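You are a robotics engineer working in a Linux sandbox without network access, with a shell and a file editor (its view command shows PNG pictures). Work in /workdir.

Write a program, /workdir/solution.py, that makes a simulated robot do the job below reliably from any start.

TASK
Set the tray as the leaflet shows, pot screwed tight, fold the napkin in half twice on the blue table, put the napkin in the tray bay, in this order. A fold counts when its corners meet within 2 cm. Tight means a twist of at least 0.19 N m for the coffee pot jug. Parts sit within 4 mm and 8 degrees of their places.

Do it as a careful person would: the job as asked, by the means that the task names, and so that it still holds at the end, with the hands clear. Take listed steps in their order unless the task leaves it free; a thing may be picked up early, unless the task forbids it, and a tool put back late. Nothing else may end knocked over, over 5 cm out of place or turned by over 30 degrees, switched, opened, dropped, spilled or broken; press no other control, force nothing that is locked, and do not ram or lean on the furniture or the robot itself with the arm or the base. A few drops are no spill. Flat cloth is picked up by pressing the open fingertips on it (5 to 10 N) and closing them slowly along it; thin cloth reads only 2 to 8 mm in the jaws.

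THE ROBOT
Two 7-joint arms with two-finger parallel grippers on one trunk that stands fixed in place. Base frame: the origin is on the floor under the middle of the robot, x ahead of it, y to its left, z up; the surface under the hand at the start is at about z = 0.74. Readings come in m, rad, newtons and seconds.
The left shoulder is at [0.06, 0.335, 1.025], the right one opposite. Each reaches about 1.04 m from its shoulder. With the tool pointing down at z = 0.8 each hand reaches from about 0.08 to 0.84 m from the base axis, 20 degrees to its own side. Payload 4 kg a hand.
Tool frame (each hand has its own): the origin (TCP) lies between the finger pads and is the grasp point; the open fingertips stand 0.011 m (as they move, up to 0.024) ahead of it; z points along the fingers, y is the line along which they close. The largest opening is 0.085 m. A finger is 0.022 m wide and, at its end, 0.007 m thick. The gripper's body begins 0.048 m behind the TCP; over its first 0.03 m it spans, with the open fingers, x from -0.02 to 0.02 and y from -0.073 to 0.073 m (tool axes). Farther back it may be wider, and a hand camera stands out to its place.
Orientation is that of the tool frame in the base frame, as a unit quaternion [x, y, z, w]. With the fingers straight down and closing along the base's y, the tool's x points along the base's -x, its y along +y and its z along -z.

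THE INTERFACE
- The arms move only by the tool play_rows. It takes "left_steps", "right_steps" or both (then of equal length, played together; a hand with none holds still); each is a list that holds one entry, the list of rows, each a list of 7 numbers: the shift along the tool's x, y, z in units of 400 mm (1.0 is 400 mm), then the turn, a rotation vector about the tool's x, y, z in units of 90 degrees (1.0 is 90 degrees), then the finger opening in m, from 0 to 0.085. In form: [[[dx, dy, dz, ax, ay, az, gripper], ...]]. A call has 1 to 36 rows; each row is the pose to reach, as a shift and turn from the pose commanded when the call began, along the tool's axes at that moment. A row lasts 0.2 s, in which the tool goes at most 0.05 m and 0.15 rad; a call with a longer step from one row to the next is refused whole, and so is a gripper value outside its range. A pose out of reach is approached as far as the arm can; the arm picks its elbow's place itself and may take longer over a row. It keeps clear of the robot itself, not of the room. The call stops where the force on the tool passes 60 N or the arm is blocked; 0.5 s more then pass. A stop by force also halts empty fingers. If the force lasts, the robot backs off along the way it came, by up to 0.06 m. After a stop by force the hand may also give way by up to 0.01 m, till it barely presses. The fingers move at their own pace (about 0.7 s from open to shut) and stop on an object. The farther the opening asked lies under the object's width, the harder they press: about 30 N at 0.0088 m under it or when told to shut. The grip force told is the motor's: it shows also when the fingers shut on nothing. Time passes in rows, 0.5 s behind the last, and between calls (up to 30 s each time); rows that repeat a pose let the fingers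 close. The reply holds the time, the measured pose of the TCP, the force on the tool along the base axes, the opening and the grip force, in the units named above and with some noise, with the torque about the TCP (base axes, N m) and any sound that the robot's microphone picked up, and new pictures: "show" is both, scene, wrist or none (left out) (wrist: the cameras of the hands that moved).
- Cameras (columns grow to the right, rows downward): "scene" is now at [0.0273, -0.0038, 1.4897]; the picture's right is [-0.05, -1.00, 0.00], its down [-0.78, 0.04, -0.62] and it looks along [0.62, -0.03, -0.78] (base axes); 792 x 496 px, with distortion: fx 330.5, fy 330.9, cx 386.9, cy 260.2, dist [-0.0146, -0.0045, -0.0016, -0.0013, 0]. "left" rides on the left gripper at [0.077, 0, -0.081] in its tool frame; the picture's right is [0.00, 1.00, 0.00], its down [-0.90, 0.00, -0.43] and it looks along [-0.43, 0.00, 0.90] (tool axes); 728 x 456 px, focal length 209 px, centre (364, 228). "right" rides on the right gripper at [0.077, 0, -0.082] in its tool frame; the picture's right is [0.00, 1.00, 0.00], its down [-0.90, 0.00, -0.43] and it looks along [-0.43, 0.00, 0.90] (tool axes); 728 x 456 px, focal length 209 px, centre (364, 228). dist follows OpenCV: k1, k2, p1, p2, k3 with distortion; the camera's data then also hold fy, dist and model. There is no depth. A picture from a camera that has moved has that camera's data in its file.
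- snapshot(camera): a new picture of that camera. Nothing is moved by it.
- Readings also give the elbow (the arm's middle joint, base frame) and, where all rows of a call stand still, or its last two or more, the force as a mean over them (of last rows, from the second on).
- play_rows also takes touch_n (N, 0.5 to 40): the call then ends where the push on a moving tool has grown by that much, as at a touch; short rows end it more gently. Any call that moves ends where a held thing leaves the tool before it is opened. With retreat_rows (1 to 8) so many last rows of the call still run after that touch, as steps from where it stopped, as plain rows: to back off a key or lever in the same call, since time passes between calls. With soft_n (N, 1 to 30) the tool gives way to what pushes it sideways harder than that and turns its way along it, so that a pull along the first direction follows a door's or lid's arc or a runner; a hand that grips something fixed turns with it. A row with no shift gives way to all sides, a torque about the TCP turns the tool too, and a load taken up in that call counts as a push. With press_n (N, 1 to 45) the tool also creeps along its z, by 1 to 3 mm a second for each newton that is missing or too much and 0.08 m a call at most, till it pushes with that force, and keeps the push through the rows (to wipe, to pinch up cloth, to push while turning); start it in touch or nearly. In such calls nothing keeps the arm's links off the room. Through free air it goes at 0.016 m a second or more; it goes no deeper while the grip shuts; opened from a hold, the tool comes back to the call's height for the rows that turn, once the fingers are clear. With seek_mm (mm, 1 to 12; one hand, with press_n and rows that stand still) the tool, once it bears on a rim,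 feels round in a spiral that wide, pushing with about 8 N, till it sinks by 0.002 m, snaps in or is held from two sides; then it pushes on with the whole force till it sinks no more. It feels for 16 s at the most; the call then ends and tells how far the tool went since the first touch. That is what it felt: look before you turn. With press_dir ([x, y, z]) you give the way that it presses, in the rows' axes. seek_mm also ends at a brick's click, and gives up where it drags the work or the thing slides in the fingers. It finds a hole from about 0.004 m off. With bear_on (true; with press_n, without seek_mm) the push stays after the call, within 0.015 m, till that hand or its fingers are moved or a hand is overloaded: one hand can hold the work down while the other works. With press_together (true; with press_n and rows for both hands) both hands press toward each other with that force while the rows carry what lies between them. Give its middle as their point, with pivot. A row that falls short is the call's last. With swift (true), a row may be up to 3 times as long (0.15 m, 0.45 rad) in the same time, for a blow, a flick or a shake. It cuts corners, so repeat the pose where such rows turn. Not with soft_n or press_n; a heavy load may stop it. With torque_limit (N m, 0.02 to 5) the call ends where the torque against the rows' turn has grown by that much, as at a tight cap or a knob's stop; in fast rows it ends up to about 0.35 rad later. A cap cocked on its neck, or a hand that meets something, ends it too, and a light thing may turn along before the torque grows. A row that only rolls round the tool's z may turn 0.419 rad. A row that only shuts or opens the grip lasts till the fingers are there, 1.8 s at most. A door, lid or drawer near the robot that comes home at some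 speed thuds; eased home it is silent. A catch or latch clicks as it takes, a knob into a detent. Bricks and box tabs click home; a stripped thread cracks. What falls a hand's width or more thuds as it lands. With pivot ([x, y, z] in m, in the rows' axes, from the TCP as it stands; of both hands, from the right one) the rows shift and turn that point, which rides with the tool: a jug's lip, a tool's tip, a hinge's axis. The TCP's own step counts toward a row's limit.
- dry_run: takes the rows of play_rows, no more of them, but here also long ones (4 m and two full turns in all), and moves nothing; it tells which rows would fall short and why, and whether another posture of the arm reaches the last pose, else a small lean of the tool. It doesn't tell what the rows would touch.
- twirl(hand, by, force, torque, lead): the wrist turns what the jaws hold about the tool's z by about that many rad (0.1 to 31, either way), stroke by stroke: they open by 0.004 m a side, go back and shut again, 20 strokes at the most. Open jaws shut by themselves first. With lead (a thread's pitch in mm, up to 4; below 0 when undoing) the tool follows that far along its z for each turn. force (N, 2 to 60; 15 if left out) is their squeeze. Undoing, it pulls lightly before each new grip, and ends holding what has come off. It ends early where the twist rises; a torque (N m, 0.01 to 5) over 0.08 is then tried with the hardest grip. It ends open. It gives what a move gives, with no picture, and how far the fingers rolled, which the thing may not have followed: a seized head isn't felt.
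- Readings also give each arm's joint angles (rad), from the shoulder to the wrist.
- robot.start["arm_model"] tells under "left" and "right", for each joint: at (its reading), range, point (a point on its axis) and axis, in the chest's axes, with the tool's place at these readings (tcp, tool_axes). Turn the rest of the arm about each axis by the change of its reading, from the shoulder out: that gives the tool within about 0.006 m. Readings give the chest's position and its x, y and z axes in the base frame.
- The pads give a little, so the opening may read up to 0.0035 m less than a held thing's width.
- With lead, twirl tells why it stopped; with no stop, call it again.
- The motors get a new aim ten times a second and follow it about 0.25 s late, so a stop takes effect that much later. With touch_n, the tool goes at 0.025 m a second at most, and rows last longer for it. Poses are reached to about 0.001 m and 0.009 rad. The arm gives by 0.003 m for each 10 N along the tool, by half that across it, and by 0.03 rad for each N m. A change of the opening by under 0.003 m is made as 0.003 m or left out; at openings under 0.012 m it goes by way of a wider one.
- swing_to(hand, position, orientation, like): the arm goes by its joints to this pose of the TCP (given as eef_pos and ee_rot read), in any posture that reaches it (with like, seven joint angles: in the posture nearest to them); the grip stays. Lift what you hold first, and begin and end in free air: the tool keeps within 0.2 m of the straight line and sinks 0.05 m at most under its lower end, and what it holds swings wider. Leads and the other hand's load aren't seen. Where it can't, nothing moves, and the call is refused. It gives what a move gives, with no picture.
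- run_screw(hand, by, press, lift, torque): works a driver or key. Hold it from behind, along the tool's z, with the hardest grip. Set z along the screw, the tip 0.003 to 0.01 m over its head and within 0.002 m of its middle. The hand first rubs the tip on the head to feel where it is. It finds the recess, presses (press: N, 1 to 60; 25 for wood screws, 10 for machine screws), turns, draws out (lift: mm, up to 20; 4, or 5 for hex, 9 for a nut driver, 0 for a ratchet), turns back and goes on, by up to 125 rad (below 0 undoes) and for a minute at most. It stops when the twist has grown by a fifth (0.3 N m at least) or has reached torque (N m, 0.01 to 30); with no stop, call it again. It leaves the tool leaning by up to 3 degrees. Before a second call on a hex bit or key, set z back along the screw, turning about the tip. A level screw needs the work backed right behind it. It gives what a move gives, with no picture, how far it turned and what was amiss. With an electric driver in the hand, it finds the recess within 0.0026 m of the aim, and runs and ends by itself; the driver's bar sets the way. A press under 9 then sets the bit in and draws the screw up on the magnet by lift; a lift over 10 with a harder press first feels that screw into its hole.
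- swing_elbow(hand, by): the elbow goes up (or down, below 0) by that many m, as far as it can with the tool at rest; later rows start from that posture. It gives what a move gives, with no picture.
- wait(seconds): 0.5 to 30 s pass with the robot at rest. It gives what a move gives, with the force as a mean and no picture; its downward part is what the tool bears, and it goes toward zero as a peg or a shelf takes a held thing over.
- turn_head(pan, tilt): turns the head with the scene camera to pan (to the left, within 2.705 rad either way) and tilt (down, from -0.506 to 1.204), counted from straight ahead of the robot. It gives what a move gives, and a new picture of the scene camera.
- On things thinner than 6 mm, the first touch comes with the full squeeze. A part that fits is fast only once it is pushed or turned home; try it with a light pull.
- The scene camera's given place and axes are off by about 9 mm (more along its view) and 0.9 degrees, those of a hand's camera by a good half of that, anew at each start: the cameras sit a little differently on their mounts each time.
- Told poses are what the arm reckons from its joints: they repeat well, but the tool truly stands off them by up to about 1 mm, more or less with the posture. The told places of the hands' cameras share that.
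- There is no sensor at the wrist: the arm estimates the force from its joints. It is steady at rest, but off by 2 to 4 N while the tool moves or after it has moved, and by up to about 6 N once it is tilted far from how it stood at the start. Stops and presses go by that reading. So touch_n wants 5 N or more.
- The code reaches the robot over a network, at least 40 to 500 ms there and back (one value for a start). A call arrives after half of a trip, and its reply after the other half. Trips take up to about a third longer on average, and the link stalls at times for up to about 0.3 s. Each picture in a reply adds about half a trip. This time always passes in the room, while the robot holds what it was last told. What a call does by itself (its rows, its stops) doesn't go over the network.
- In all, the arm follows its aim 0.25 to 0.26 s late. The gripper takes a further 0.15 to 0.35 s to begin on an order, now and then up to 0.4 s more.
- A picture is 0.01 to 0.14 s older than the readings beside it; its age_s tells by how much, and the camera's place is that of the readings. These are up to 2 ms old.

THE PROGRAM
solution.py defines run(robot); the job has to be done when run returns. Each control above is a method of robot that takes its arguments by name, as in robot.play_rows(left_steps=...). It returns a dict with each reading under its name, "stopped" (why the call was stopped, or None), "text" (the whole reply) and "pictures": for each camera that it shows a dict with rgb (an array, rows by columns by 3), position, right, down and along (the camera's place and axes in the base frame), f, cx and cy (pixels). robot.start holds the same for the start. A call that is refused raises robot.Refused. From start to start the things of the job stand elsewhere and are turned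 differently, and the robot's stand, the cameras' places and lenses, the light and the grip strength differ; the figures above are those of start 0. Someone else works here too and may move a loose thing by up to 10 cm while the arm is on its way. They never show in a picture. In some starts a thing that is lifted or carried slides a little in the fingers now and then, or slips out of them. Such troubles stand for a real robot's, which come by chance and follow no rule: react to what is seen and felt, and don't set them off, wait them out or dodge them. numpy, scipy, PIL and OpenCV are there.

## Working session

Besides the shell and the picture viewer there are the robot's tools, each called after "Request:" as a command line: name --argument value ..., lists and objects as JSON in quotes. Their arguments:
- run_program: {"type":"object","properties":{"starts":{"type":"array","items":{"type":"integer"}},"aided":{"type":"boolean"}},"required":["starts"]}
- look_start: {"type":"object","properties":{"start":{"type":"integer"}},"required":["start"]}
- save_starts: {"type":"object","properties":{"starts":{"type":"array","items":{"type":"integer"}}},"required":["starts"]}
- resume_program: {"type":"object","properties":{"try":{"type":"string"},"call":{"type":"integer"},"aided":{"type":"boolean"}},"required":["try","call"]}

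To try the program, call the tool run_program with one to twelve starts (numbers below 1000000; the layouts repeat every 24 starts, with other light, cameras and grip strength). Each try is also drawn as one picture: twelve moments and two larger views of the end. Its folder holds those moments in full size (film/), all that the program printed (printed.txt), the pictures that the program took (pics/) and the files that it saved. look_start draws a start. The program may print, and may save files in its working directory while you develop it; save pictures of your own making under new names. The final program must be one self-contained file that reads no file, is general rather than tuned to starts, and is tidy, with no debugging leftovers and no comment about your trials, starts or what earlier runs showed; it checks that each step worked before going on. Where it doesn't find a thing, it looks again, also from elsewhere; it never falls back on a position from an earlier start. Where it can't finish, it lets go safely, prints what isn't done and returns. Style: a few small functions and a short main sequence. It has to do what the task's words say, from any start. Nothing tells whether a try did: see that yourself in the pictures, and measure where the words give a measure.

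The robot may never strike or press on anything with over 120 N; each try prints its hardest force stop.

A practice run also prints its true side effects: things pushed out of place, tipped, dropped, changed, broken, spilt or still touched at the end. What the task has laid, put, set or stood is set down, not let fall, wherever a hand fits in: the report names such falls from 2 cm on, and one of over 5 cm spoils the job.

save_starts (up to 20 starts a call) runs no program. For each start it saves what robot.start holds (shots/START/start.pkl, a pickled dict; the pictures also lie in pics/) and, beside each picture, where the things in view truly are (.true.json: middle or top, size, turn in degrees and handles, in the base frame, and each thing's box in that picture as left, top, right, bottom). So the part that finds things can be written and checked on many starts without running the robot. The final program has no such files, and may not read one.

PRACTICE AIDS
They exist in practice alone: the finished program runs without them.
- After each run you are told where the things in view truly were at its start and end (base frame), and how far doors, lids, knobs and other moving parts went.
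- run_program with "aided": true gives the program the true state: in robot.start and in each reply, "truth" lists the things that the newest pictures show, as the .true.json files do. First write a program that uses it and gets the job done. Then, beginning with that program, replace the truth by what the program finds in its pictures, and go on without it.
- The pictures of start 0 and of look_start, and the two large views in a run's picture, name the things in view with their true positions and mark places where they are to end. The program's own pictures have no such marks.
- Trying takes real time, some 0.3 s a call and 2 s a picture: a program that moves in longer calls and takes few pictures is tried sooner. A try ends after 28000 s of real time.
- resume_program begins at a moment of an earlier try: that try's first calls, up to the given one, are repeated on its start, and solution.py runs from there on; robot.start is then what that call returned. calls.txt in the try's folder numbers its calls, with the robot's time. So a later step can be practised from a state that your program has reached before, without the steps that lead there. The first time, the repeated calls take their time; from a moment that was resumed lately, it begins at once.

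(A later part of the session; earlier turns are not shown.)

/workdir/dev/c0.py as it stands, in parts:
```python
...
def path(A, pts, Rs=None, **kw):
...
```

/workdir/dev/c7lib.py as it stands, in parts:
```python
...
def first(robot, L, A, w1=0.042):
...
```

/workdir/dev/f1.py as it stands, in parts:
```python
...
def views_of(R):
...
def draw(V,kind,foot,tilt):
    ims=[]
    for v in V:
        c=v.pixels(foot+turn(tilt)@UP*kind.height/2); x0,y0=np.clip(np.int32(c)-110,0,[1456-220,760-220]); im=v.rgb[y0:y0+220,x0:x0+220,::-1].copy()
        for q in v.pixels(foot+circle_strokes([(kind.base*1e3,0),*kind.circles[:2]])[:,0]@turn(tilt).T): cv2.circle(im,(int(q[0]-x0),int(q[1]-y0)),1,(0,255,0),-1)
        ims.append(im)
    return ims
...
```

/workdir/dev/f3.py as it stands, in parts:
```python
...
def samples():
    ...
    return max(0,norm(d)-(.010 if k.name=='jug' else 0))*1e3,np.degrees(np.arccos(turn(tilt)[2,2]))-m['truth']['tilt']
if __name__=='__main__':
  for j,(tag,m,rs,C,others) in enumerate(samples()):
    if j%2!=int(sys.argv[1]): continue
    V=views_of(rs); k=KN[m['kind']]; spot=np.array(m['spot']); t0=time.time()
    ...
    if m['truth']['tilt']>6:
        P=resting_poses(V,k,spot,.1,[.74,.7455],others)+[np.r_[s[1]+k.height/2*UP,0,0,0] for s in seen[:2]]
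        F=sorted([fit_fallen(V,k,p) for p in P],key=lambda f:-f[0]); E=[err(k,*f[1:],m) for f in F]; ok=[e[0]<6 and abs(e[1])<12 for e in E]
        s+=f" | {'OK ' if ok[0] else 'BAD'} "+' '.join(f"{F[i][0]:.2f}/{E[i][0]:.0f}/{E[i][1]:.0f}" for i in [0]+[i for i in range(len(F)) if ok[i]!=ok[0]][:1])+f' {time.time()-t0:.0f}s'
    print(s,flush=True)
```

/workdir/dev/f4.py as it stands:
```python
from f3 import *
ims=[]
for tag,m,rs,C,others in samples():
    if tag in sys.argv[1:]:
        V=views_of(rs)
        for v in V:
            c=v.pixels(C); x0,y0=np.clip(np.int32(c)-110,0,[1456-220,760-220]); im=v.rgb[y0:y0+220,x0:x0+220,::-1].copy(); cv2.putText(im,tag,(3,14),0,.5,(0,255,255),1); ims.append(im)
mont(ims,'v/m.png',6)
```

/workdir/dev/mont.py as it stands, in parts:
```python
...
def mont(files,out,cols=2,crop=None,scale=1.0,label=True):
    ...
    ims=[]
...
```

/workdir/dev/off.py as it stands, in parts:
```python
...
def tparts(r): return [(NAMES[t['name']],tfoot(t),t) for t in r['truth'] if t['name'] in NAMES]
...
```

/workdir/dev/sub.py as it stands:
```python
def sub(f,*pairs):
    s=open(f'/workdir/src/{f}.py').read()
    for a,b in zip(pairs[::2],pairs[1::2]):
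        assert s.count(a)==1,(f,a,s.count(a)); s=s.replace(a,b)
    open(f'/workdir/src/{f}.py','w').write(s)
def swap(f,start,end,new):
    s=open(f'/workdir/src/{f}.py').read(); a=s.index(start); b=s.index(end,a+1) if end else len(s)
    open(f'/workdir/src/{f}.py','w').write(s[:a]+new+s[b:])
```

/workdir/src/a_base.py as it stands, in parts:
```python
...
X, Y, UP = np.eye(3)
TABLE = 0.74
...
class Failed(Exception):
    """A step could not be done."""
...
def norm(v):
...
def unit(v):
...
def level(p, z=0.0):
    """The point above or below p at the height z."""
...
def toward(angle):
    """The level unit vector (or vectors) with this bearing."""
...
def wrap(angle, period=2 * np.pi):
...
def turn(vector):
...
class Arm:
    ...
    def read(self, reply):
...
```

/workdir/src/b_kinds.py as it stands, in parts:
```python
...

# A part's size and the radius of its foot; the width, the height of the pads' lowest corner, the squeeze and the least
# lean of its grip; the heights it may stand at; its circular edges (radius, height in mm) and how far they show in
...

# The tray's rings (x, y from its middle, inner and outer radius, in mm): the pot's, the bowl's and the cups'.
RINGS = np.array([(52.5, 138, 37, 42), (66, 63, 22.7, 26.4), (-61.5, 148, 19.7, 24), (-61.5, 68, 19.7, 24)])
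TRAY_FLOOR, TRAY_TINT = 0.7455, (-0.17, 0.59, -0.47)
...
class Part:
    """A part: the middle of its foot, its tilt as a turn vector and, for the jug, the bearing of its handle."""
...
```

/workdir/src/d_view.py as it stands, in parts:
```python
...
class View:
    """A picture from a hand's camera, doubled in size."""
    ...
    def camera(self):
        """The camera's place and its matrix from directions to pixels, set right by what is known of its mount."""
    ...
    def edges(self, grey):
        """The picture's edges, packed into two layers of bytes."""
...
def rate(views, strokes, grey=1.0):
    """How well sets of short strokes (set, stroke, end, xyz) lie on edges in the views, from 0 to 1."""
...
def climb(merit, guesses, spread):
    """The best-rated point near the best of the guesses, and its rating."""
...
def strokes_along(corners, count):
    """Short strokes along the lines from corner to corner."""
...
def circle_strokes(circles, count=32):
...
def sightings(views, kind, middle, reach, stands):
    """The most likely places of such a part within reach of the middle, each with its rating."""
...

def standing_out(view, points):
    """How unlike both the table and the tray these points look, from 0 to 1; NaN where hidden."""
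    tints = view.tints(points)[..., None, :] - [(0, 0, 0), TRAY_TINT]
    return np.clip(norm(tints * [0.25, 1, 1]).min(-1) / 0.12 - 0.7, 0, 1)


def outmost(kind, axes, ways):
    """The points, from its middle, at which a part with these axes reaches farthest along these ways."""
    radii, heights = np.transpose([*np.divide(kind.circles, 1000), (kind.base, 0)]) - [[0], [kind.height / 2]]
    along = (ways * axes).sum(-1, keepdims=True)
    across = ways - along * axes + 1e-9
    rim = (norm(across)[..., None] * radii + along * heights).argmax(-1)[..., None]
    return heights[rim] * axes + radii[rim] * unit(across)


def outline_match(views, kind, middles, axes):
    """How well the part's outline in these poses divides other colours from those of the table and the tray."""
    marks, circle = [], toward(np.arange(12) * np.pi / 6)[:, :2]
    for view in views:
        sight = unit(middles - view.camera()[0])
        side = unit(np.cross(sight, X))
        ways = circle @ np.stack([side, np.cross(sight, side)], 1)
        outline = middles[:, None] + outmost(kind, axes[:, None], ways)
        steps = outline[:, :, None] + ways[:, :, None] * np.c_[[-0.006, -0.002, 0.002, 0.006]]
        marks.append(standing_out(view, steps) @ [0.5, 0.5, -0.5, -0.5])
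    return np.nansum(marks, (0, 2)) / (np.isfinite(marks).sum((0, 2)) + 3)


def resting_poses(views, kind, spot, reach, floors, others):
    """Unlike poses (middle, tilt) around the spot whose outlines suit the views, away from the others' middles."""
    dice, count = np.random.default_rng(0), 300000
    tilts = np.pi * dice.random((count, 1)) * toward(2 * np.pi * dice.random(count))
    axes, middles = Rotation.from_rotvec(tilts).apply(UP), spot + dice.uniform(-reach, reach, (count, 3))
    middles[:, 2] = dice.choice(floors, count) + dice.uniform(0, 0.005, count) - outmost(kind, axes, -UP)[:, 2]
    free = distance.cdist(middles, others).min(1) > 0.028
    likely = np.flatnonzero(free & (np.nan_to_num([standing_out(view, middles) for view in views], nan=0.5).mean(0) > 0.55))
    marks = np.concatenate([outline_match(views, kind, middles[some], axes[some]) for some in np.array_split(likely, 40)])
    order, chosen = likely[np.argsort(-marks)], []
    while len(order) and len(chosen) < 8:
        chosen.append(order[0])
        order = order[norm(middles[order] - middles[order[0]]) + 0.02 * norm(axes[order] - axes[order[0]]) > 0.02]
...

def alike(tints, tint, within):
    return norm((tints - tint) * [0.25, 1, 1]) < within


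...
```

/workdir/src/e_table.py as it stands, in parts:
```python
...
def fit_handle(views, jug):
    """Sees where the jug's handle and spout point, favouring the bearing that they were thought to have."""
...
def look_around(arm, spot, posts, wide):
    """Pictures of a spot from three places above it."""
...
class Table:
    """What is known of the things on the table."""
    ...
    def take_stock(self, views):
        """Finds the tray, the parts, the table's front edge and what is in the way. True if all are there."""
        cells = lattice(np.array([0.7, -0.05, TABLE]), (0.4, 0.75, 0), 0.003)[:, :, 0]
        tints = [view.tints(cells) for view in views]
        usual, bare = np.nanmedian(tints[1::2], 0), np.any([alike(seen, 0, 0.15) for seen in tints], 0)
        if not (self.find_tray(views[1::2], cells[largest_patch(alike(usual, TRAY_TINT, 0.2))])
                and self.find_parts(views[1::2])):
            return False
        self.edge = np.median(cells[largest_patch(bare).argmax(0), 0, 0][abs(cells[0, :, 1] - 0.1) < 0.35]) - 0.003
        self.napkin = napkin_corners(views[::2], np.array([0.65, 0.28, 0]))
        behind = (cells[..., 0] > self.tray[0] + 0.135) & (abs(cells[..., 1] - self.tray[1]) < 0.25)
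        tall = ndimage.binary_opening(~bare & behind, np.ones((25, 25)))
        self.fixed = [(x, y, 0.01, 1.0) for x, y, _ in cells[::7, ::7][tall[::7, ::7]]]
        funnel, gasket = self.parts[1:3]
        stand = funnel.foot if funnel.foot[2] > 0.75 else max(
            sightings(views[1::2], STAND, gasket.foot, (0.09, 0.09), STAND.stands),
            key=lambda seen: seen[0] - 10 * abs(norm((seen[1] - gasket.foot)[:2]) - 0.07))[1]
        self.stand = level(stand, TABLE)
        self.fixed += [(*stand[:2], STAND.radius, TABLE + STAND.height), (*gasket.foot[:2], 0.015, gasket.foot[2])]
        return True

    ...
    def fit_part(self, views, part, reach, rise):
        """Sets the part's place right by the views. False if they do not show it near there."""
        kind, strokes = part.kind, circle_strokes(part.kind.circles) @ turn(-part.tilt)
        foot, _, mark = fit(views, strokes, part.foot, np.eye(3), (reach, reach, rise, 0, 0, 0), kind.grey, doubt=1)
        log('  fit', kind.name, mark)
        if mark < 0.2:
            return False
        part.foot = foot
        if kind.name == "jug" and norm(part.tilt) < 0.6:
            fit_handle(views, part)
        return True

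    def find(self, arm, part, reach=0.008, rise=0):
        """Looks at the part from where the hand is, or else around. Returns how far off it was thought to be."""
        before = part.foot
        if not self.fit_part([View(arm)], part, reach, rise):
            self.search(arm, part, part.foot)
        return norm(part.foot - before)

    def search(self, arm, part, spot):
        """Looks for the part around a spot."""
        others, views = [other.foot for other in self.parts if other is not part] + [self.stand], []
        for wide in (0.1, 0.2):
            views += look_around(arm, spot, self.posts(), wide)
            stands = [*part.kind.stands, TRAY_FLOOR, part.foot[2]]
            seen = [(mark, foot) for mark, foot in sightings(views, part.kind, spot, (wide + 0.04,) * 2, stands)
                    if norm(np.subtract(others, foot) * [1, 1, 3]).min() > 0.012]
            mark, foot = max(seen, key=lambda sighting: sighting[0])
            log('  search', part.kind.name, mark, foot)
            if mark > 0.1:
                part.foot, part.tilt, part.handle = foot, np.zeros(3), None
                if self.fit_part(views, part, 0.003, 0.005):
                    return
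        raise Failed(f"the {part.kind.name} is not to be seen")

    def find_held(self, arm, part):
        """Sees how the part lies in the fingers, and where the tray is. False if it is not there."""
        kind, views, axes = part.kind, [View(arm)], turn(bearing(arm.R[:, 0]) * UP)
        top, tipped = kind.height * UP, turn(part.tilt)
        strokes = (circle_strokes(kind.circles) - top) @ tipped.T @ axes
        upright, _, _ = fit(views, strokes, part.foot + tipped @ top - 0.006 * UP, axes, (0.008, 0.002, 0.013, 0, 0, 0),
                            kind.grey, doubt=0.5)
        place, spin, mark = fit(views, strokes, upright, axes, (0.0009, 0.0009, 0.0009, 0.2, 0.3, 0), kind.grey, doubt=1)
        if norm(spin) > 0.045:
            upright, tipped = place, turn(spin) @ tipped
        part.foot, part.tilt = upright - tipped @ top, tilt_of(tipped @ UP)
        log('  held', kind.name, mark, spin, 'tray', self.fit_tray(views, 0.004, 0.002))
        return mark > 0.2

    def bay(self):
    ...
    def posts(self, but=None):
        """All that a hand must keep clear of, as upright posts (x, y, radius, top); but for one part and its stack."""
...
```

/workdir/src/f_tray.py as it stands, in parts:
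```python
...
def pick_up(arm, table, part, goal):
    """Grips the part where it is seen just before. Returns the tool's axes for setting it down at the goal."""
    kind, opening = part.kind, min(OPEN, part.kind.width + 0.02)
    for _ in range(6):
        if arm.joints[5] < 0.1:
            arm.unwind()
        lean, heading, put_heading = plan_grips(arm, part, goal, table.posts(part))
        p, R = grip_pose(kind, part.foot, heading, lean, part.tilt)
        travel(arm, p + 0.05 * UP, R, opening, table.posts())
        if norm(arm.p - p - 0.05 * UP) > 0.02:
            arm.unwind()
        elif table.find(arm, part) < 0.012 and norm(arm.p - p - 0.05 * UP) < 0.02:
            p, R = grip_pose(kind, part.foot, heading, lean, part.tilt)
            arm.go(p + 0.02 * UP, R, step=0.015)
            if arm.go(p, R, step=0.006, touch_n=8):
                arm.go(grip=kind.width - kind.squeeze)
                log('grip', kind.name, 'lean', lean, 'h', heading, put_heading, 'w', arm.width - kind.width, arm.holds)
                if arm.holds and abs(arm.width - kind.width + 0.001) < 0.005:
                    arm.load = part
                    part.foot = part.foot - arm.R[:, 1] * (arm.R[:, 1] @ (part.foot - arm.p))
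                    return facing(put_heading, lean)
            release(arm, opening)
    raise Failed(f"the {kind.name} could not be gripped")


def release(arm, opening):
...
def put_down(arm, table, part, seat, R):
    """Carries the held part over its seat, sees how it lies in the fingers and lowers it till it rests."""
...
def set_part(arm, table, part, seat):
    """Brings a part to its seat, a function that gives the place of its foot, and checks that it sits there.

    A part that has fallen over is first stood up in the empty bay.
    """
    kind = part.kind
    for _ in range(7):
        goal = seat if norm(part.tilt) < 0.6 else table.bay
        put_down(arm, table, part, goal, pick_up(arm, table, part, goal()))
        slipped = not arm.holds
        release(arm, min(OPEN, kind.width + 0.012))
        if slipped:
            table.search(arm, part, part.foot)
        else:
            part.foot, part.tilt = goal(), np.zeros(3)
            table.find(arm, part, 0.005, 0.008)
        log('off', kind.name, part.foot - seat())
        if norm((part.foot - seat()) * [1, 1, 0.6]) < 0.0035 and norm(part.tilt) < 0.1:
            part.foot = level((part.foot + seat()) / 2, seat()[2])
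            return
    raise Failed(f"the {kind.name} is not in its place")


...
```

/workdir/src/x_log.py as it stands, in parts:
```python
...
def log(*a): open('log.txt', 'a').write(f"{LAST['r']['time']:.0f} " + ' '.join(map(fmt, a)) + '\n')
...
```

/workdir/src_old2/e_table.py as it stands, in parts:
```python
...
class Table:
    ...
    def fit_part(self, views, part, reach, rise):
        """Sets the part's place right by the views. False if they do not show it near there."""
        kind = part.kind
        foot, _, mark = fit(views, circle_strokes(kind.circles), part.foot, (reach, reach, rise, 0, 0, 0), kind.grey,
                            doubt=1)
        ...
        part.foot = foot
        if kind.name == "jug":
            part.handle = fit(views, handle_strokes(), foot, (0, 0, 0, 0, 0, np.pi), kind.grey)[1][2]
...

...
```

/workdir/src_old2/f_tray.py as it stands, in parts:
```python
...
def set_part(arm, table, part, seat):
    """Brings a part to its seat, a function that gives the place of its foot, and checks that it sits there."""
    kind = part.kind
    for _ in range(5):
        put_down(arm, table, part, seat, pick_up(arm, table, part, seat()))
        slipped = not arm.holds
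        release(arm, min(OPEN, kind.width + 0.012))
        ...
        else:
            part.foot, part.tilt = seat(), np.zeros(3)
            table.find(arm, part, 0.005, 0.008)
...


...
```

View /workdir/v/m.png

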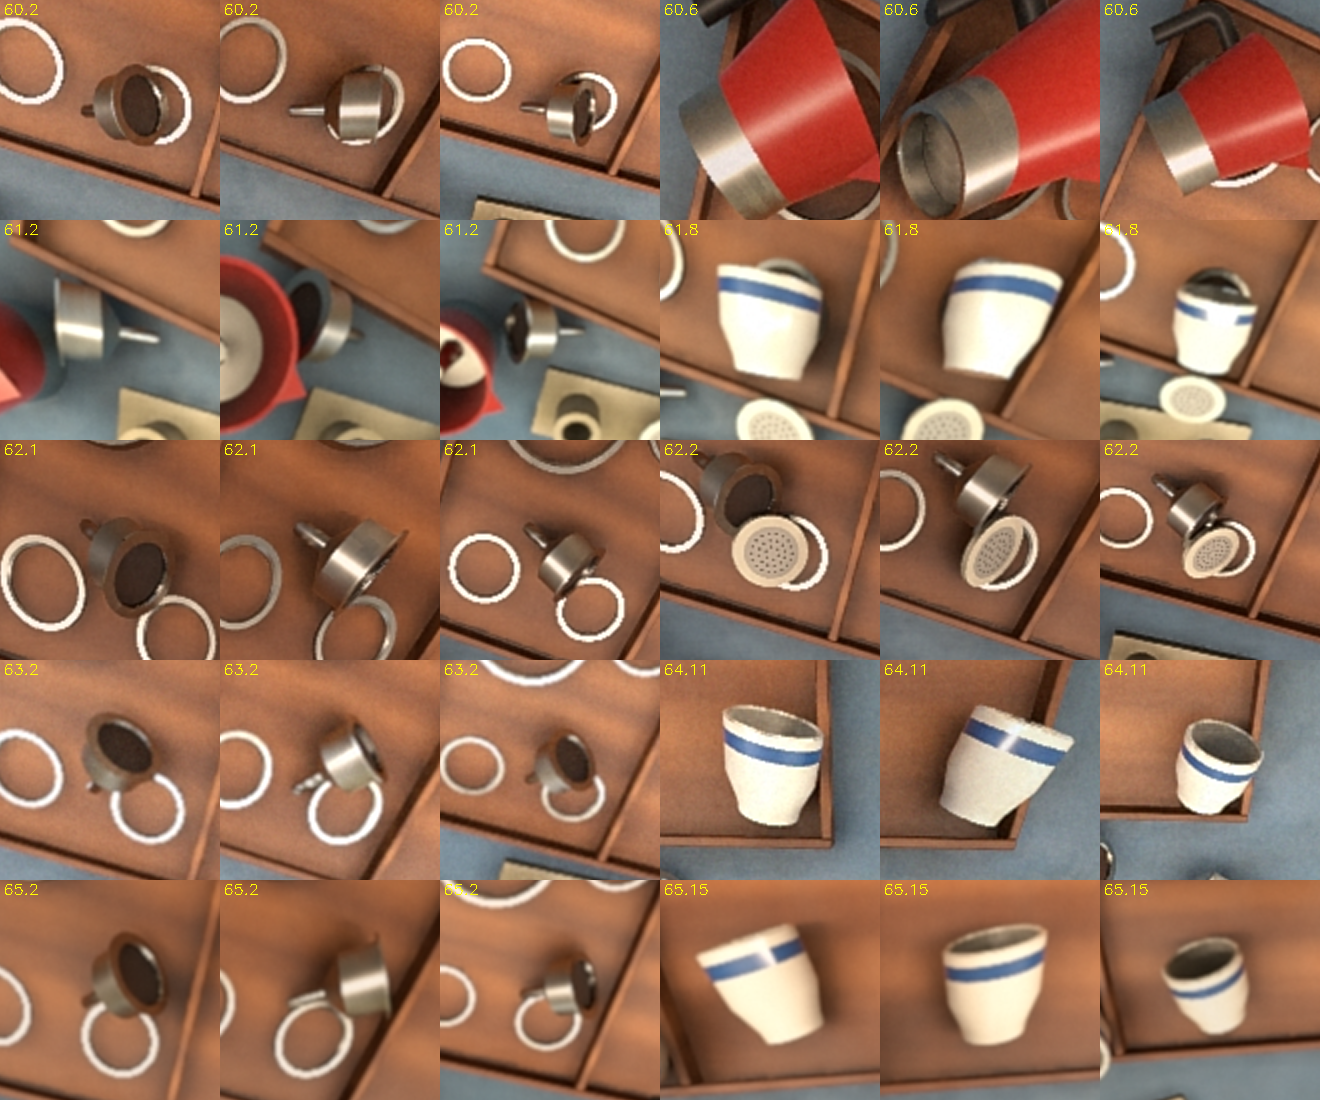

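```bash
cd /workdir && python - <<'E'
import sys; sys.path.insert(0,'dev')
from sub import *
swap('b_kinds','# A part','# The tray',"""# A part's size; the width, the height of the pads' lowest corner, the squeeze and the least lean of its grip; the
# heights it may stand at; its side and the circles that show from above (radius, height in mm) and how far they show
# in grey; a circle on it and that circle's tint (brightness, redness and blueness, as logs against the table's).
Kind = namedtuple("Kind", "name radius height width low squeeze lean stands side circles grey patch tint")
KINDS = [
    Kind("boiler", 0.036, 0.064, 0.054, 0.0435, 0.010, 0.3, [0.74], [(35, 0), (35.5, 22), (27, 42), (27, 55), (23.5, 64)],
         [(20.8, 64), (23.5, 64), (27, 56), (35, 12), (19.8, 4)], 1.0, (8, 64), (-0.7, 0.24, -0.24)),
    Kind("funnel", 0.023, 0.049, 0.046, 0.039, 0.005, 0.2, [0.7545, 0.74], [(3, 0), (3.5, 21), (19, 28), (19, 47), (23, 48)],
         [(16.6, 49), (23, 49)], 1.0, (8, 49), (-0.5, 0.41, -0.26)),
    Kind("gasket", 0.023, 0.006, 0.046, 0.001, 0.005, 0.2, [0.759, 0.74], [(22.8, 0), (22.8, 6)],
         [(22.8, 6), (22.8, 2), (16.8, 6)], 1.0, (8, 6), (0.41, 0.19, -0.17)),
    Kind("jug", 0.037, 0.070, 0.073, 0.055, 0.010, 0.2, [0.74], [(27, 0), (27, 21), (36.5, 70)],
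         [(35, 70), (33.6, 70), (36, 70), (27, 21), (4.5, 58)], 0.4, (28, 70), (-1.15, 1.37, -0.31)),
    Kind("pot lid", 0.036, 0.034, 0.016, 0.019, 0.010, 0.2, [0.74], [(32, 0), (36, 8), (7, 17), (8.5, 33)],
         [(36, 8), (9, 31.5), (7, 34.5)], 1.0, (28, 10), (-0.03, 0.23, -0.2)),
    Kind("sugar bowl", 0.025, 0.036, 0.050, 0.012, 0.006, 0.3, [0.74], [(17, 0), (24, 13), (25, 24), (23, 36)],
         [(19.5, 36), (23, 36), (19.5, 27), (24.5, 26)], 0.0, (8, 30), (0.47, 0.2, -0.18)),
    Kind("bowl lid", 0.023, 0.030, 0.016, 0.017, 0.008, 0.3, [0.74], [(18, 0), (23, 8), (7, 15), (8, 29)],
         [(23, 8.5), (8.5, 27), (5, 30)], 0.4, (19, 10), (-0.14, -0.13, 0.22)),
    Kind("cup", 0.025, 0.044, 0.049, 0.028, 0.006, 0.3, [0.74], [(15, 0), (21, 16), (23, 31), (24, 38), (24.8, 44)],
         [(24.8, 44), (21, 44), (13.5, 4)], 1.0, (8, 44), (-0.18, 0.25, -0.24)),
]
STAND = Kind("funnel stand", 0.018, 0.039, 0, 0, 0, 0, [0.74], [], [(16.1, 39), (10.2, 39)], 1.0, (13, 39), (0.32, 0.23, -0.28))

""")
swap('d_view','def standing_out','def alike','''def standing_out(view, points):
    """How unlike both the table and the tray these points look, from 0 to 1; NaN where hidden."""
    tints = view.tints(points)[..., None, :] - [(0, 0, 0), TRAY_TINT]
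    return np.clip((norm(tints * [0.2, 1, 1]) / [0.12, 0.2]).min(-1) - 0.7, 0, 1)


def outmost(kind, axes, ways):
    """The points, from its middle, at which a part with these axes reaches farthest along these ways."""
    radii, heights = np.transpose(kind.side) / 1000 - [[0], [kind.height / 2]]
    along = (ways * axes).sum(-1, keepdims=True)
    across = ways - along * axes + 1e-9
    rim = (norm(across)[..., None] * radii + along * heights).argmax(-1)[..., None]
    return heights[rim] * axes + radii[rim] * unit(across)


def outline_match(view, kind, middles, axes):
    """How well the part's outline in these poses divides other colours from those of the table and the tray."""
    sight = unit(middles - view.camera()[0])
    side = unit(np.cross(sight, axes))
    ways = toward(np.arange(12) * np.pi / 6)[:, :2] @ np.stack([side, np.cross(sight, side)], 1)
    outline = middles[:, None] + outmost(kind, axes[:, None], ways)
    steps = outline[:, :, None] + ways[:, :, None] * np.c_[[-0.006, -0.002, 0.002, 0.006]]
    return np.nan_to_num(standing_out(view, steps) @ [0.5, 0.5, -0.5, -0.5], nan=0.2).mean(1)


def edge_match(view, kind, middles, axes):
    """How well the part's rims and sides in these poses lie on edges."""
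    sight = unit(middles - view.camera()[0])
    side = unit(np.cross(axes, sight))
    frames, from_above = np.stack([np.cross(side, axes), side, axes], 1), np.clip(-(sight * axes).sum(1), 0, 1)
    rings, wall = circle_strokes(kind.side, 16), strokes_along([(0, *corner) for corner in kind.side], 4) / 1000
    sets = circle_strokes(kind.circles, 16), np.r_[rings[rings[:, 0, 0] < 0], wall, wall * [1, -1, 1]]
    top, flank = (rate([view], middles[:, None, None] + (strokes - kind.height / 2 * UP) @ frames[:, None], kind.grey)
                  for strokes in sets)
    return from_above * top + (1 - from_above) * flank


def resting_poses(views, kind, spot, reach, floors, others):
    """Unlike poses (middle, tilt) around the spot whose outlines suit the views, away from the others' middles."""
    dice, count = np.random.default_rng(0), 300000
    tilts = 2.4 * dice.random((count, 1)) * toward(2 * np.pi * dice.random(count))
    axes, middles = Rotation.from_rotvec(tilts).apply(UP), spot + dice.uniform(-reach, reach, (count, 3))
    middles[:, 2] = dice.choice(floors, count) + dice.uniform(0, 0.005, count) - outmost(kind, axes, -UP)[:, 2]
    free = distance.cdist(middles, others).min(1) > 0.028
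    likely = np.flatnonzero(free & (np.nan_to_num([standing_out(view, middles) for view in views], nan=0.5).mean(0) > 0.4))
    marks = np.concatenate([sum(outline_match(view, kind, middles[some], axes[some]) + CE * edge_match(view, kind, middles[some], axes[some]) for view in views)
                            for some in np.array_split(likely, 40)])
    order, chosen = likely[np.argsort(-marks)], []
    while len(order) and len(chosen) < NS:
        chosen.append(order[0])
        order = order[norm(middles[order] - middles[order[0]]) + 0.02 * norm(axes[order] - axes[order[0]]) > 0.016]
    return list(np.c_[middles, tilts][chosen])

CE, NS, WO = 1.0, 12, 0.4
def fit_fallen(views, kind, pose):
    """Shifts and tips a part from a pose (middle, tilt) till it suits the views best: its rating, foot and tilt."""
    def merit(poses):
        middles, axes = poses[:, :3], turn(poses[:, 3:])[..., 2]
        sunk = np.maximum(TABLE - (middles + outmost(kind, axes, -UP))[:, 2], 0)
        return np.mean([edge_match(view, kind, middles, axes) + WO * outline_match(view, kind, middles, axes)
                        for view in views], 0) - 30 * sunk

    for spread in (0.004, 0.002):
        pose, mark = climb(merit, pose[None], spread * np.array([1, 1, 0.7, 45, 45, 0]))
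    return mark, pose[:3] - turn(pose[3:]) @ UP * kind.height / 2, pose[3:]


''')
s=open('dev/f1.py').read(); s=s.replace("circle_strokes([(kind.base*1e3,0),*kind.circles[:2]])","circle_strokes(kind.side)"); open('dev/f1.py','w').write(s)
s=open('dev/f3.py').read(); s=s.replace("    if j%2!=int(sys.argv[1]): continue","    if m['truth']['tilt']<7 or m['truth']['tilt']>140: continue\n    cnt+=1\n    if cnt%2!=int(sys.argv[1]) or (sys.argv[2:] and m['kind'] not in sys.argv[2:]): continue").replace("if __name__=='__main__':","if __name__=='__main__':\n  cnt=0")
s=s.replace("    print(s,flush=True)","""        i=ok.index(True) if any(ok) else 0; os.makedirs('v/f',exist_ok=True); mont(draw(V,k,*F[i][1:]),f'v/f/{tag}.png',3)
    print(s,flush=True)""")
open('dev/f3.py','w').write(s)
E
cat > dev/f3.sh <<'E'
cd /workdir; python dev/f3.py 0 "$@" > v/f3a.txt 2>&1 & python dev/f3.py 1 "$@" > v/f3b.txt 2>&1; wait; cat v/f3a.txt v/f3b.txt | sort -k2,3 | sed 's/| upright [^|]*//'
E
bash dev/f3.sh
```

```text
60.1 boiler tilt 103 moved 120 | OK  0.33/2/-1 0.28/15/7 15s
62.0 boiler tilt 23 moved 40 | OK  0.52/1/-1 0.33/9/-5 18s
60.12 bowl lid tilt 40 moved 14 | OK  0.57/1/-0 0.35/9/-9 17s
63.10 bowl lid tilt 107 moved 21 | BAD 0.28/79/-26 15s
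64.9 bowl lid tilt 130 moved 37 | OK  0.50/1/-1 0.37/7/-67 16s
65.11 bowl lid tilt 27 moved 15 | OK  0.58/1/-0 0.36/11/15 14s
60.13 cup tilt 74 moved 69 | OK  0.58/2/5 0.48/7/9 16s
60.14 cup tilt 74 moved 66 | OK  0.54/3/5 0.46/18/63 13s
61.10 cup tilt 33 moved 7 | OK  0.66/1/1 0.48/24/117 17s
61.8 cup tilt 93 moved 23 | OK  0.55/3/8 0.45/5/44 19s
62.7 cup tilt 51 moved 30 | OK  0.53/1/3 0.42/15/92 16s
63.12 cup tilt 74 moved 71 | OK  0.55/3/5 0.49/17/86 16s
63.13 cup tilt 74 moved 51 | OK  0.56/3/4 0.42/13/70 12s
64.10 cup tilt 74 moved 88 | OK  0.54/3/5 0.50/16/73 10s
64.11 cup tilt 73 moved 46 | OK  0.54/3/5 0.40/12/34 13s
65.13 cup tilt 16 moved 19 | OK  0.69/1/0 0.59/21/128 18s
65.15 cup tilt 74 moved 39 | OK  0.56/2/7 0.41/13/36 14s
60.2 funnel tilt 62 moved 39 | BAD 0.29/26/-7 14s
61.2 funnel tilt 62 moved 35 | BAD 0.40/108/-3 0.37/2/4 17s
62.1 funnel tilt 62 moved 54 | BAD 0.35/153/56 16s
63.2 funnel tilt 62 moved 31 | BAD 0.43/62/-11 0.41/2/0 15s
65.2 funnel tilt 62 moved 41 | OK  0.35/3/5 0.30/15/-49 15s
61.3 gasket tilt 52 moved 33 | BAD 0.73/1/79 0.67/1/-6 13s
62.2 gasket tilt 33 moved 35 | OK  0.66/0/-0 0.64/5/118 13s
63.3 gasket tilt 26 moved 33 | BAD 0.62/2/136 0.60/1/-2 12s
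65.4 gasket tilt 18 moved 21 | BAD 0.82/2/151 0.80/2/-7 14s
60.6 jug tilt 90 moved 72 | OK  0.53/0/2 0.31/8/6 22s
61.4 jug tilt 21 moved 39 | OK  0.70/0/1 0.53/8/13 24s
62.3 jug tilt 22 moved 34 | OK  0.68/0/0 0.39/8/24 20s
63.4 jug tilt 36 moved 41 | OK  0.63/2/2 0.42/1/-27 21s
64.5 jug tilt 75 moved 71 | OK  0.52/1/1 0.38/6/17 23s
65.5 jug tilt 12 moved 31 | OK  0.64/1/-0 0.48/13/20 21s
60.8 pot lid tilt 41 moved 43 | OK  0.59/1/0 0.37/3/56 15s
61.5 pot lid tilt 22 moved 7 | OK  0.73/0/-1 0.34/10/90 16s
62.4 pot lid tilt 39 moved 38 | OK  0.58/1/-0 0.42/7/48 15s
64.7 pot lid tilt 21 moved 44 | OK  0.73/1/0 0.45/8/-9 16s
61.7 sugar bowl tilt 76 moved 171 | BAD 0.27/213/44 16s
62.6 sugar bowl tilt 76 moved 29 | BAD 0.45/6/32 0.44/3/10 17s
64.8 sugar bowl tilt 45 moved 44 | OK  0.59/1/-1 0.56/4/103 17s
65.9 sugar bowl tilt 76 moved 168 | BAD 0.42/263/86 15s
```

```bash
cd /workdir && rm -f v/m.png; python - <<'E'
import sys; sys.path.insert(0,'dev')
from mont import *
import cv2
ims=[cv2.imread(f'v/f/{t}.png') for t in ['65.15','61.8','61.2','63.2','65.2','62.6']]
mont([cv2.resize(i,None,fx=1.15,fy=1.15) for i in ims],'v/m.png',2)
E
```

```text
(no output)
```

View /workdir/v/m.png

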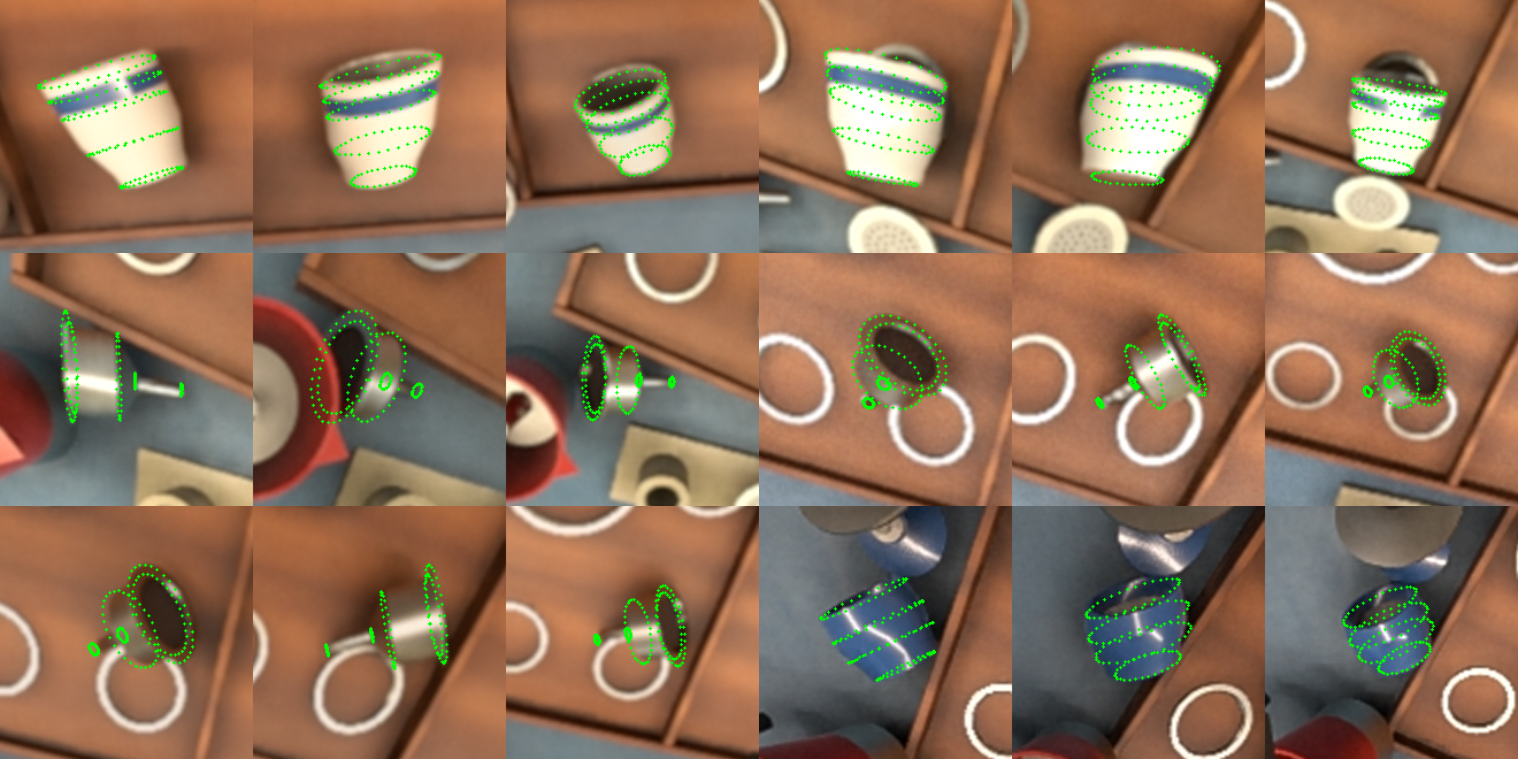

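```bash
cd /workdir && python - <<'E'
import sys; sys.path.insert(0,'dev')
from sub import *
sub('b_kinds','[(3, 0), (3.5, 21), (19, 28), (19, 47), (23, 48)]','[(3.2, 0), (3.2, 19), (18.7, 27), (18.7, 47.5)]','[(15, 0), (21, 16), (23, 31), (24, 38), (24.8, 44)]','[(16, 0), (21.5, 15), (23.3, 33), (24.2, 40), (24.8, 44)]')
sub('d_view','''def outmost(kind, axes, ways):
    """The points, from its middle, at which a part with these axes reaches farthest along these ways."""
    radii, heights = np.transpose(kind.side) / 1000 - [[0], [kind.height / 2]]
''','''def heart(kind):
    """The way from an upright part's foot to the middle of its bulk."""
    radii, heights = np.transpose(kind.side) / 1000
    return np.average(heights, weights=radii ** 2) * UP


def outmost(kind, axes, ways):
    """The points, from its middle, at which a part with these axes reaches farthest along these ways."""
    radii, heights = np.transpose(kind.side) / 1000 - [[0], [heart(kind)[2]]]
''','(strokes - kind.height / 2 * UP) @ frames','(strokes - heart(kind)) @ frames',
'''    return mark, pose[:3] - turn(pose[3:]) @ UP * kind.height / 2, pose[3:]''','''    return mark, pose[:3] - turn(pose[3:]) @ heart(kind), pose[3:]''',
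'tilts = 2.4 * dice.random','tilts = (1.3 if kind.name == "gasket" else 2.4) * dice.random',
'order, chosen = likely[np.argsort(-marks)], []','order, chosen = likely[np.argsort(1.5 * norm((middles[likely] - spot)[:, :2]) - marks / len(views))], []')
s=open('dev/f3.py').read(); s=s.replace("s[1]+k.height/2*UP","s[1]+heart(k)").replace("F=sorted([fit_fallen(V,k,p) for p in P],key=lambda f:-f[0])","F=sorted([(a-0.7*norm((f+turn(t)@heart(k)-spot)[:2]),f,t) for a,f,t in [fit_fallen(V,k,p) for p in P]],key=lambda f:-f[0])")
open('dev/f3.py','w').write(s)
E
bash dev/f3.sh funnel cup gasket "sugar bowl"
```

```text
60.13 cup tilt 74 moved 69 | OK  0.60/1/0 0.44/13/94 16s
60.14 cup tilt 74 moved 66 | OK  0.59/1/0 0.43/21/65 13s
61.10 cup tilt 33 moved 7 | OK  0.66/1/1 0.48/22/125 16s
61.8 cup tilt 93 moved 23 | OK  0.58/2/3 0.44/5/44 19s
62.7 cup tilt 51 moved 30 | OK  0.55/1/-0 0.39/15/99 17s
63.12 cup tilt 74 moved 71 | OK  0.55/2/-0 0.43/16/68 17s
63.13 cup tilt 74 moved 51 | OK  0.55/1/1 0.39/13/71 10s
64.10 cup tilt 74 moved 88 | OK  0.59/2/-1 0.45/19/74 11s
64.11 cup tilt 73 moved 46 | OK  0.57/1/-0 0.35/10/57 11s
65.13 cup tilt 16 moved 19 | OK  0.67/1/0 0.60/23/150 19s
65.15 cup tilt 74 moved 39 | OK  0.57/2/2 0.38/17/94 16s
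60.2 funnel tilt 62 moved 39 | BAD 0.28/24/-12 13s
61.2 funnel tilt 62 moved 35 | OK  0.34/3/2 0.25/108/-28 15s
62.1 funnel tilt 62 moved 54 | OK  0.34/1/-1 0.26/25/41 14s
63.2 funnel tilt 62 moved 31 | OK  0.45/1/-1 0.28/25/12 13s
65.2 funnel tilt 62 moved 41 | OK  0.38/3/0 0.32/77/-14 14s
61.3 gasket tilt 52 moved 33 | OK  0.64/1/-6 0.59/60/-43 13s
62.2 gasket tilt 33 moved 35 | OK  0.64/0/0 0.49/14/-22 12s
63.3 gasket tilt 26 moved 33 | OK  0.58/1/1 0.47/8/0 12s
65.4 gasket tilt 18 moved 21 | OK  0.78/2/-7 0.55/5/28 14s
61.7 sugar bowl tilt 76 moved 171 | BAD 0.22/213/44 14s
62.6 sugar bowl tilt 76 moved 29 | BAD 0.43/6/32 0.43/4/10 15s
64.8 sugar bowl tilt 45 moved 44 | OK  0.56/1/-1 0.53/4/103 17s
65.9 sugar bowl tilt 76 moved 168 | BAD 0.18/205/62 16s
```

```bash
cd /workdir && python - <<'E'
import sys; sys.path.insert(0,'dev')
from sub import *
swap('d_view','def standing_out','def alike','''def heart(kind):
    """The way from an upright part's foot to the middle of its bulk."""
    radii, heights = np.transpose(kind.side) / 1000
    return np.average(heights, weights=radii ** 2) * UP


def outmost(kind, axes, ways):
    """The points, from its heart, at which a part with these axes reaches farthest along these ways."""
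    radii, heights = np.transpose(kind.side) / 1000 - [[0], [heart(kind)[2]]]
    along = (ways * axes).sum(-1, keepdims=True)
    across = ways - along * axes + 1e-9
    rim = (norm(across)[..., None] * radii + along * heights).argmax(-1)[..., None]
    return heights[rim] * axes + radii[rim] * unit(across)


def standing_out(view, points):
    """How unlike both the table and the tray these points look, from 0 to 1; NaN where hidden."""
    tints = view.tints(points)[..., None, :] - [(0, 0, 0), TRAY_TINT]
    return np.clip((norm(tints * [0.2, 1, 1]) / [0.12, 0.2]).min(-1) - 0.7, 0, 1)


def rate_poses(view, kind, hearts, axes, weight):
    """How well a part's rims and sides lie on edges in these poses, plus `weight` times how its outline stands out."""
    sight = unit(hearts - view.camera()[0])
    side, from_above = unit(np.cross(axes, sight)), np.clip(-(sight * axes).sum(1), 0, 1)
    frames = np.stack([np.cross(side, axes), side, axes], 1)[:, None]
    rings, wall = circle_strokes(kind.side, 16), strokes_along([(0, *corner) for corner in kind.side], 4) / 1000
    top, flank = (rate([view], hearts[:, None, None] + (strokes - heart(kind)) @ frames, kind.grey) for strokes in (
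        circle_strokes(kind.circles, 16), np.r_[rings[rings[:, 0, 0] < 0], wall, wall * [1, -1, 1]]))
    ways = toward(np.arange(12) * np.pi / 6)[:, :2] @ np.stack([side, np.cross(sight, side)], 1)
    outline = hearts[:, None] + outmost(kind, axes[:, None], ways)
    steps = standing_out(view, outline[:, :, None] + ways[:, :, None] * np.c_[[-0.006, -0.002, 0.002, 0.006]])
    contrast = np.nan_to_num(steps @ [0.5, 0.5, -0.5, -0.5], nan=0.2).mean(1)
    return from_above * top + (1 - from_above) * flank + weight * contrast


def resting_poses(views, kind, spot, reach, floors):
    """Poses (heart, tilt) in which a part may rest around the spot at about the floors' heights, the likeliest first."""
    dice, count = np.random.default_rng(len(views)), int(1.5e6 * reach)
    tilts = (1.3 if kind.name == "gasket" else 2.4) * dice.random((count, 1)) * toward(2 * np.pi * dice.random(count))
    axes, hearts = Rotation.from_rotvec(tilts).apply(UP), spot + dice.uniform(-reach, reach, (count, 3))
    hearts[:, 2] = dice.choice(floors, count) + dice.uniform(0, 0.005, count) - outmost(kind, axes, -UP)[:, 2]
    likely = np.flatnonzero(np.nan_to_num([standing_out(view, hearts) for view in views], nan=0.5).mean(0) > 0.4)
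    marks = np.concatenate([np.mean([rate_poses(view, kind, hearts[some], axes[some], 1) for view in views], 0)
                            for some in np.array_split(likely, len(likely) // 1000 + 1)])
    return np.c_[hearts, tilts][likely[np.argsort(0.15 / reach * norm((hearts[likely] - spot)[:, :2]) - marks)]]


def fit_pose(views, kind, pose):
    """Shifts and tips a part from a pose (heart, tilt) till it suits the views best: that pose and its rating."""
    def merit(poses):
        hearts, axes = poses[:, :3], turn(poses[:, 3:])[..., 2]
        sunk = np.maximum(TABLE - (hearts + outmost(kind, axes, -UP))[:, 2], 0)
        return np.mean([rate_poses(view, kind, hearts, axes, 0.4) for view in views], 0) - 30 * sunk

    for spread in (0.004, 0.002):
        pose, mark = climb(merit, pose[None], spread * np.array([1, 1, 0.7, 45, 45, 0]))
    return pose, mark


''')
sub('d_view','int(1.5e6 * reach)','int(3e6 * reach)')
swap('e_table','    def find(self','    def find_held','''    def find(self, arm, part, reach=0.008, rise=0):
        """Looks at the upright part from where the hand is, or else around. True if it was about where expected."""
        before = part.foot
        if self.fit_part([View(arm)], part, reach, rise):
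            return norm(part.foot - before) < 0.012
        self.search(arm, part)
        return False

    def search(self, arm, part):
        """Looks for the part, standing or fallen, around its last known place."""
        kind, spot, views = part.kind, part.foot, []
        others = [other.foot + heart(other.kind) for other in self.parts if other is not part] + [self.stand]
        for wide in (0.1, 0.2):
            views += look_around(arm, spot, self.posts(), wide)
            standing = sorted(sightings(views, kind, spot, (wide + 0.04,) * 2, [*kind.stands, TRAY_FLOOR, spot[2]]),
                              key=lambda sighting: -sighting[0])
            poses = np.r_[[[*(foot + heart(kind)), 0, 0, 0] for _, foot in standing[:4]],
                          resting_poses(views, kind, spot, wide, [TABLE, TRAY_FLOOR, TABLE, TRAY_FLOOR, spot[2]])]
            poses, found = poses[distance.cdist(poses[:, :3], others).min(1) > 0.012], []
            while len(poses) and len(found) < 14:
                pose, mark = fit_pose(views, kind, poses[0])
                found.append((mark - 0.7 * norm((pose[:3] - spot)[:2]) - (norm(others - pose[:3]).min() < 0.012), pose))
                poses = poses[norm(poses[:, :3] - poses[0, :3]) + 0.02 * norm(poses[:, 3:] - poses[0, 3:]) > 0.016]
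            mark, pose = max(found, key=lambda seen: seen[0])
            log('  search', kind.name, mark, pose)
            if mark > 0.4 - wide:
                part.tilt, part.handle = pose[3:] * (norm(pose[3:]) > 0.1), None
                part.foot = pose[:3] - turn(part.tilt) @ heart(kind)
                if kind.name == "jug":
                    fit_handle(views, part)
                return
        raise Failed(f"the {kind.name} is not to be seen")

''')
sub('e_table','self.stand = level(stand, TABLE)','self.stand = level(stand, TABLE + STAND.height / 2)',
'''        kind, strokes = part.kind, circle_strokes(part.kind.circles) @ turn(-part.tilt)
''','''        kind, strokes = part.kind, circle_strokes(part.kind.circles)
''','''if kind.name == "jug" and norm(part.tilt) < 0.6:''','''if kind.name == "jug":''',
'''"""Sets the part's place right by the views.''','''"""Sets an upright part's place right by the views.''')
sub('f_tray','''        elif table.find(arm, part) < 0.012 and norm(arm.p - p - 0.05 * UP) < 0.02:''','''        elif part.tilt.any() or table.find(arm, part):''',
'''            release(arm, opening)
    raise''','''            release(arm, opening)
            table.search(arm, part)
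    raise''',
'''checks that it sits there.

    A part that has fallen over is first stood up in the empty bay.
    """''','''checks that it sits there."""''',
'''        goal = seat if norm(part.tilt) < 0.6 else table.bay
        put_down(arm, table, part, goal, pick_up(arm, table, part, goal()))
''','''        put_down(arm, table, part, seat, pick_up(arm, table, part, seat()))
''','''            table.search(arm, part, part.foot)
''','''            part.foot = level(part.foot, seat()[2])
            table.search(arm, part)
''','part.foot, part.tilt = goal(), np.zeros(3)','part.foot, part.tilt = seat(), np.zeros(3)')
open('dev/f5.py','w').write('''from f3 import *
cnt=0
for tag,m,rs,C,others in samples():
    cnt+=1
    if cnt%2!=int(sys.argv[1]) or (sys.argv[2:] and m['kind'] not in sys.argv[2:]): continue
    if m['truth']['tilt']<7 and m['attempt']==1: continue
    V=views_of(rs); k=KN[m['kind']]; t0=time.time(); L=[]
    calls=[]
    def la(*a):
        calls.append(1)
        if len(calls)>1: raise Failed()
        return V
    G['look_around']=la; G['log']=lambda *a:L.append(a); G['LAST']={'truth':[]}
    T=Table.__new__(Table); T.posts=lambda:0; T.stand=others[-1]; p=Part(k,level(m['spot'],.81)); O={}
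    for r in rs:
        for n,f,t in tparts(r):
            if norm(t['centre']-C)>.002: O[n,round(f[0],2)]=Part(KN[n],f)
    T.parts=[p,*O.values()]
    try: T.search(None,p); ok=True
    except Failed: ok=False
    pose=L[0][3]; e=err(k,pose[:3]-turn(pose[3:])@heart(k),pose[3:],m)
    print(tag,k.name,m['truth']['tilt'],'OK' if e[0]<5 and abs(e[1])<12 else 'BAD','acc' if ok else 'REJ',f'{L[0][2]:.2f} {e[0]:.0f}/{e[1]:.0f}',f"h{np.degrees(wrap(p.handle-np.radians(m['truth']['yaw']))):.0f}" if p.handle is not None else '',flush=True)
''')
E
(python dev/f5.py 0 > v/f3a.txt 2>&1 & python dev/f5.py 1 > v/f3b.txt 2>&1; wait); cat v/f3a.txt v/f3b.txt | sort -k2,3 | tr '\n' ';'
```

```text
Still running in the background as job /tmp/bash_jobs.1000/8d2d71ba2543 (pid 3366).
```

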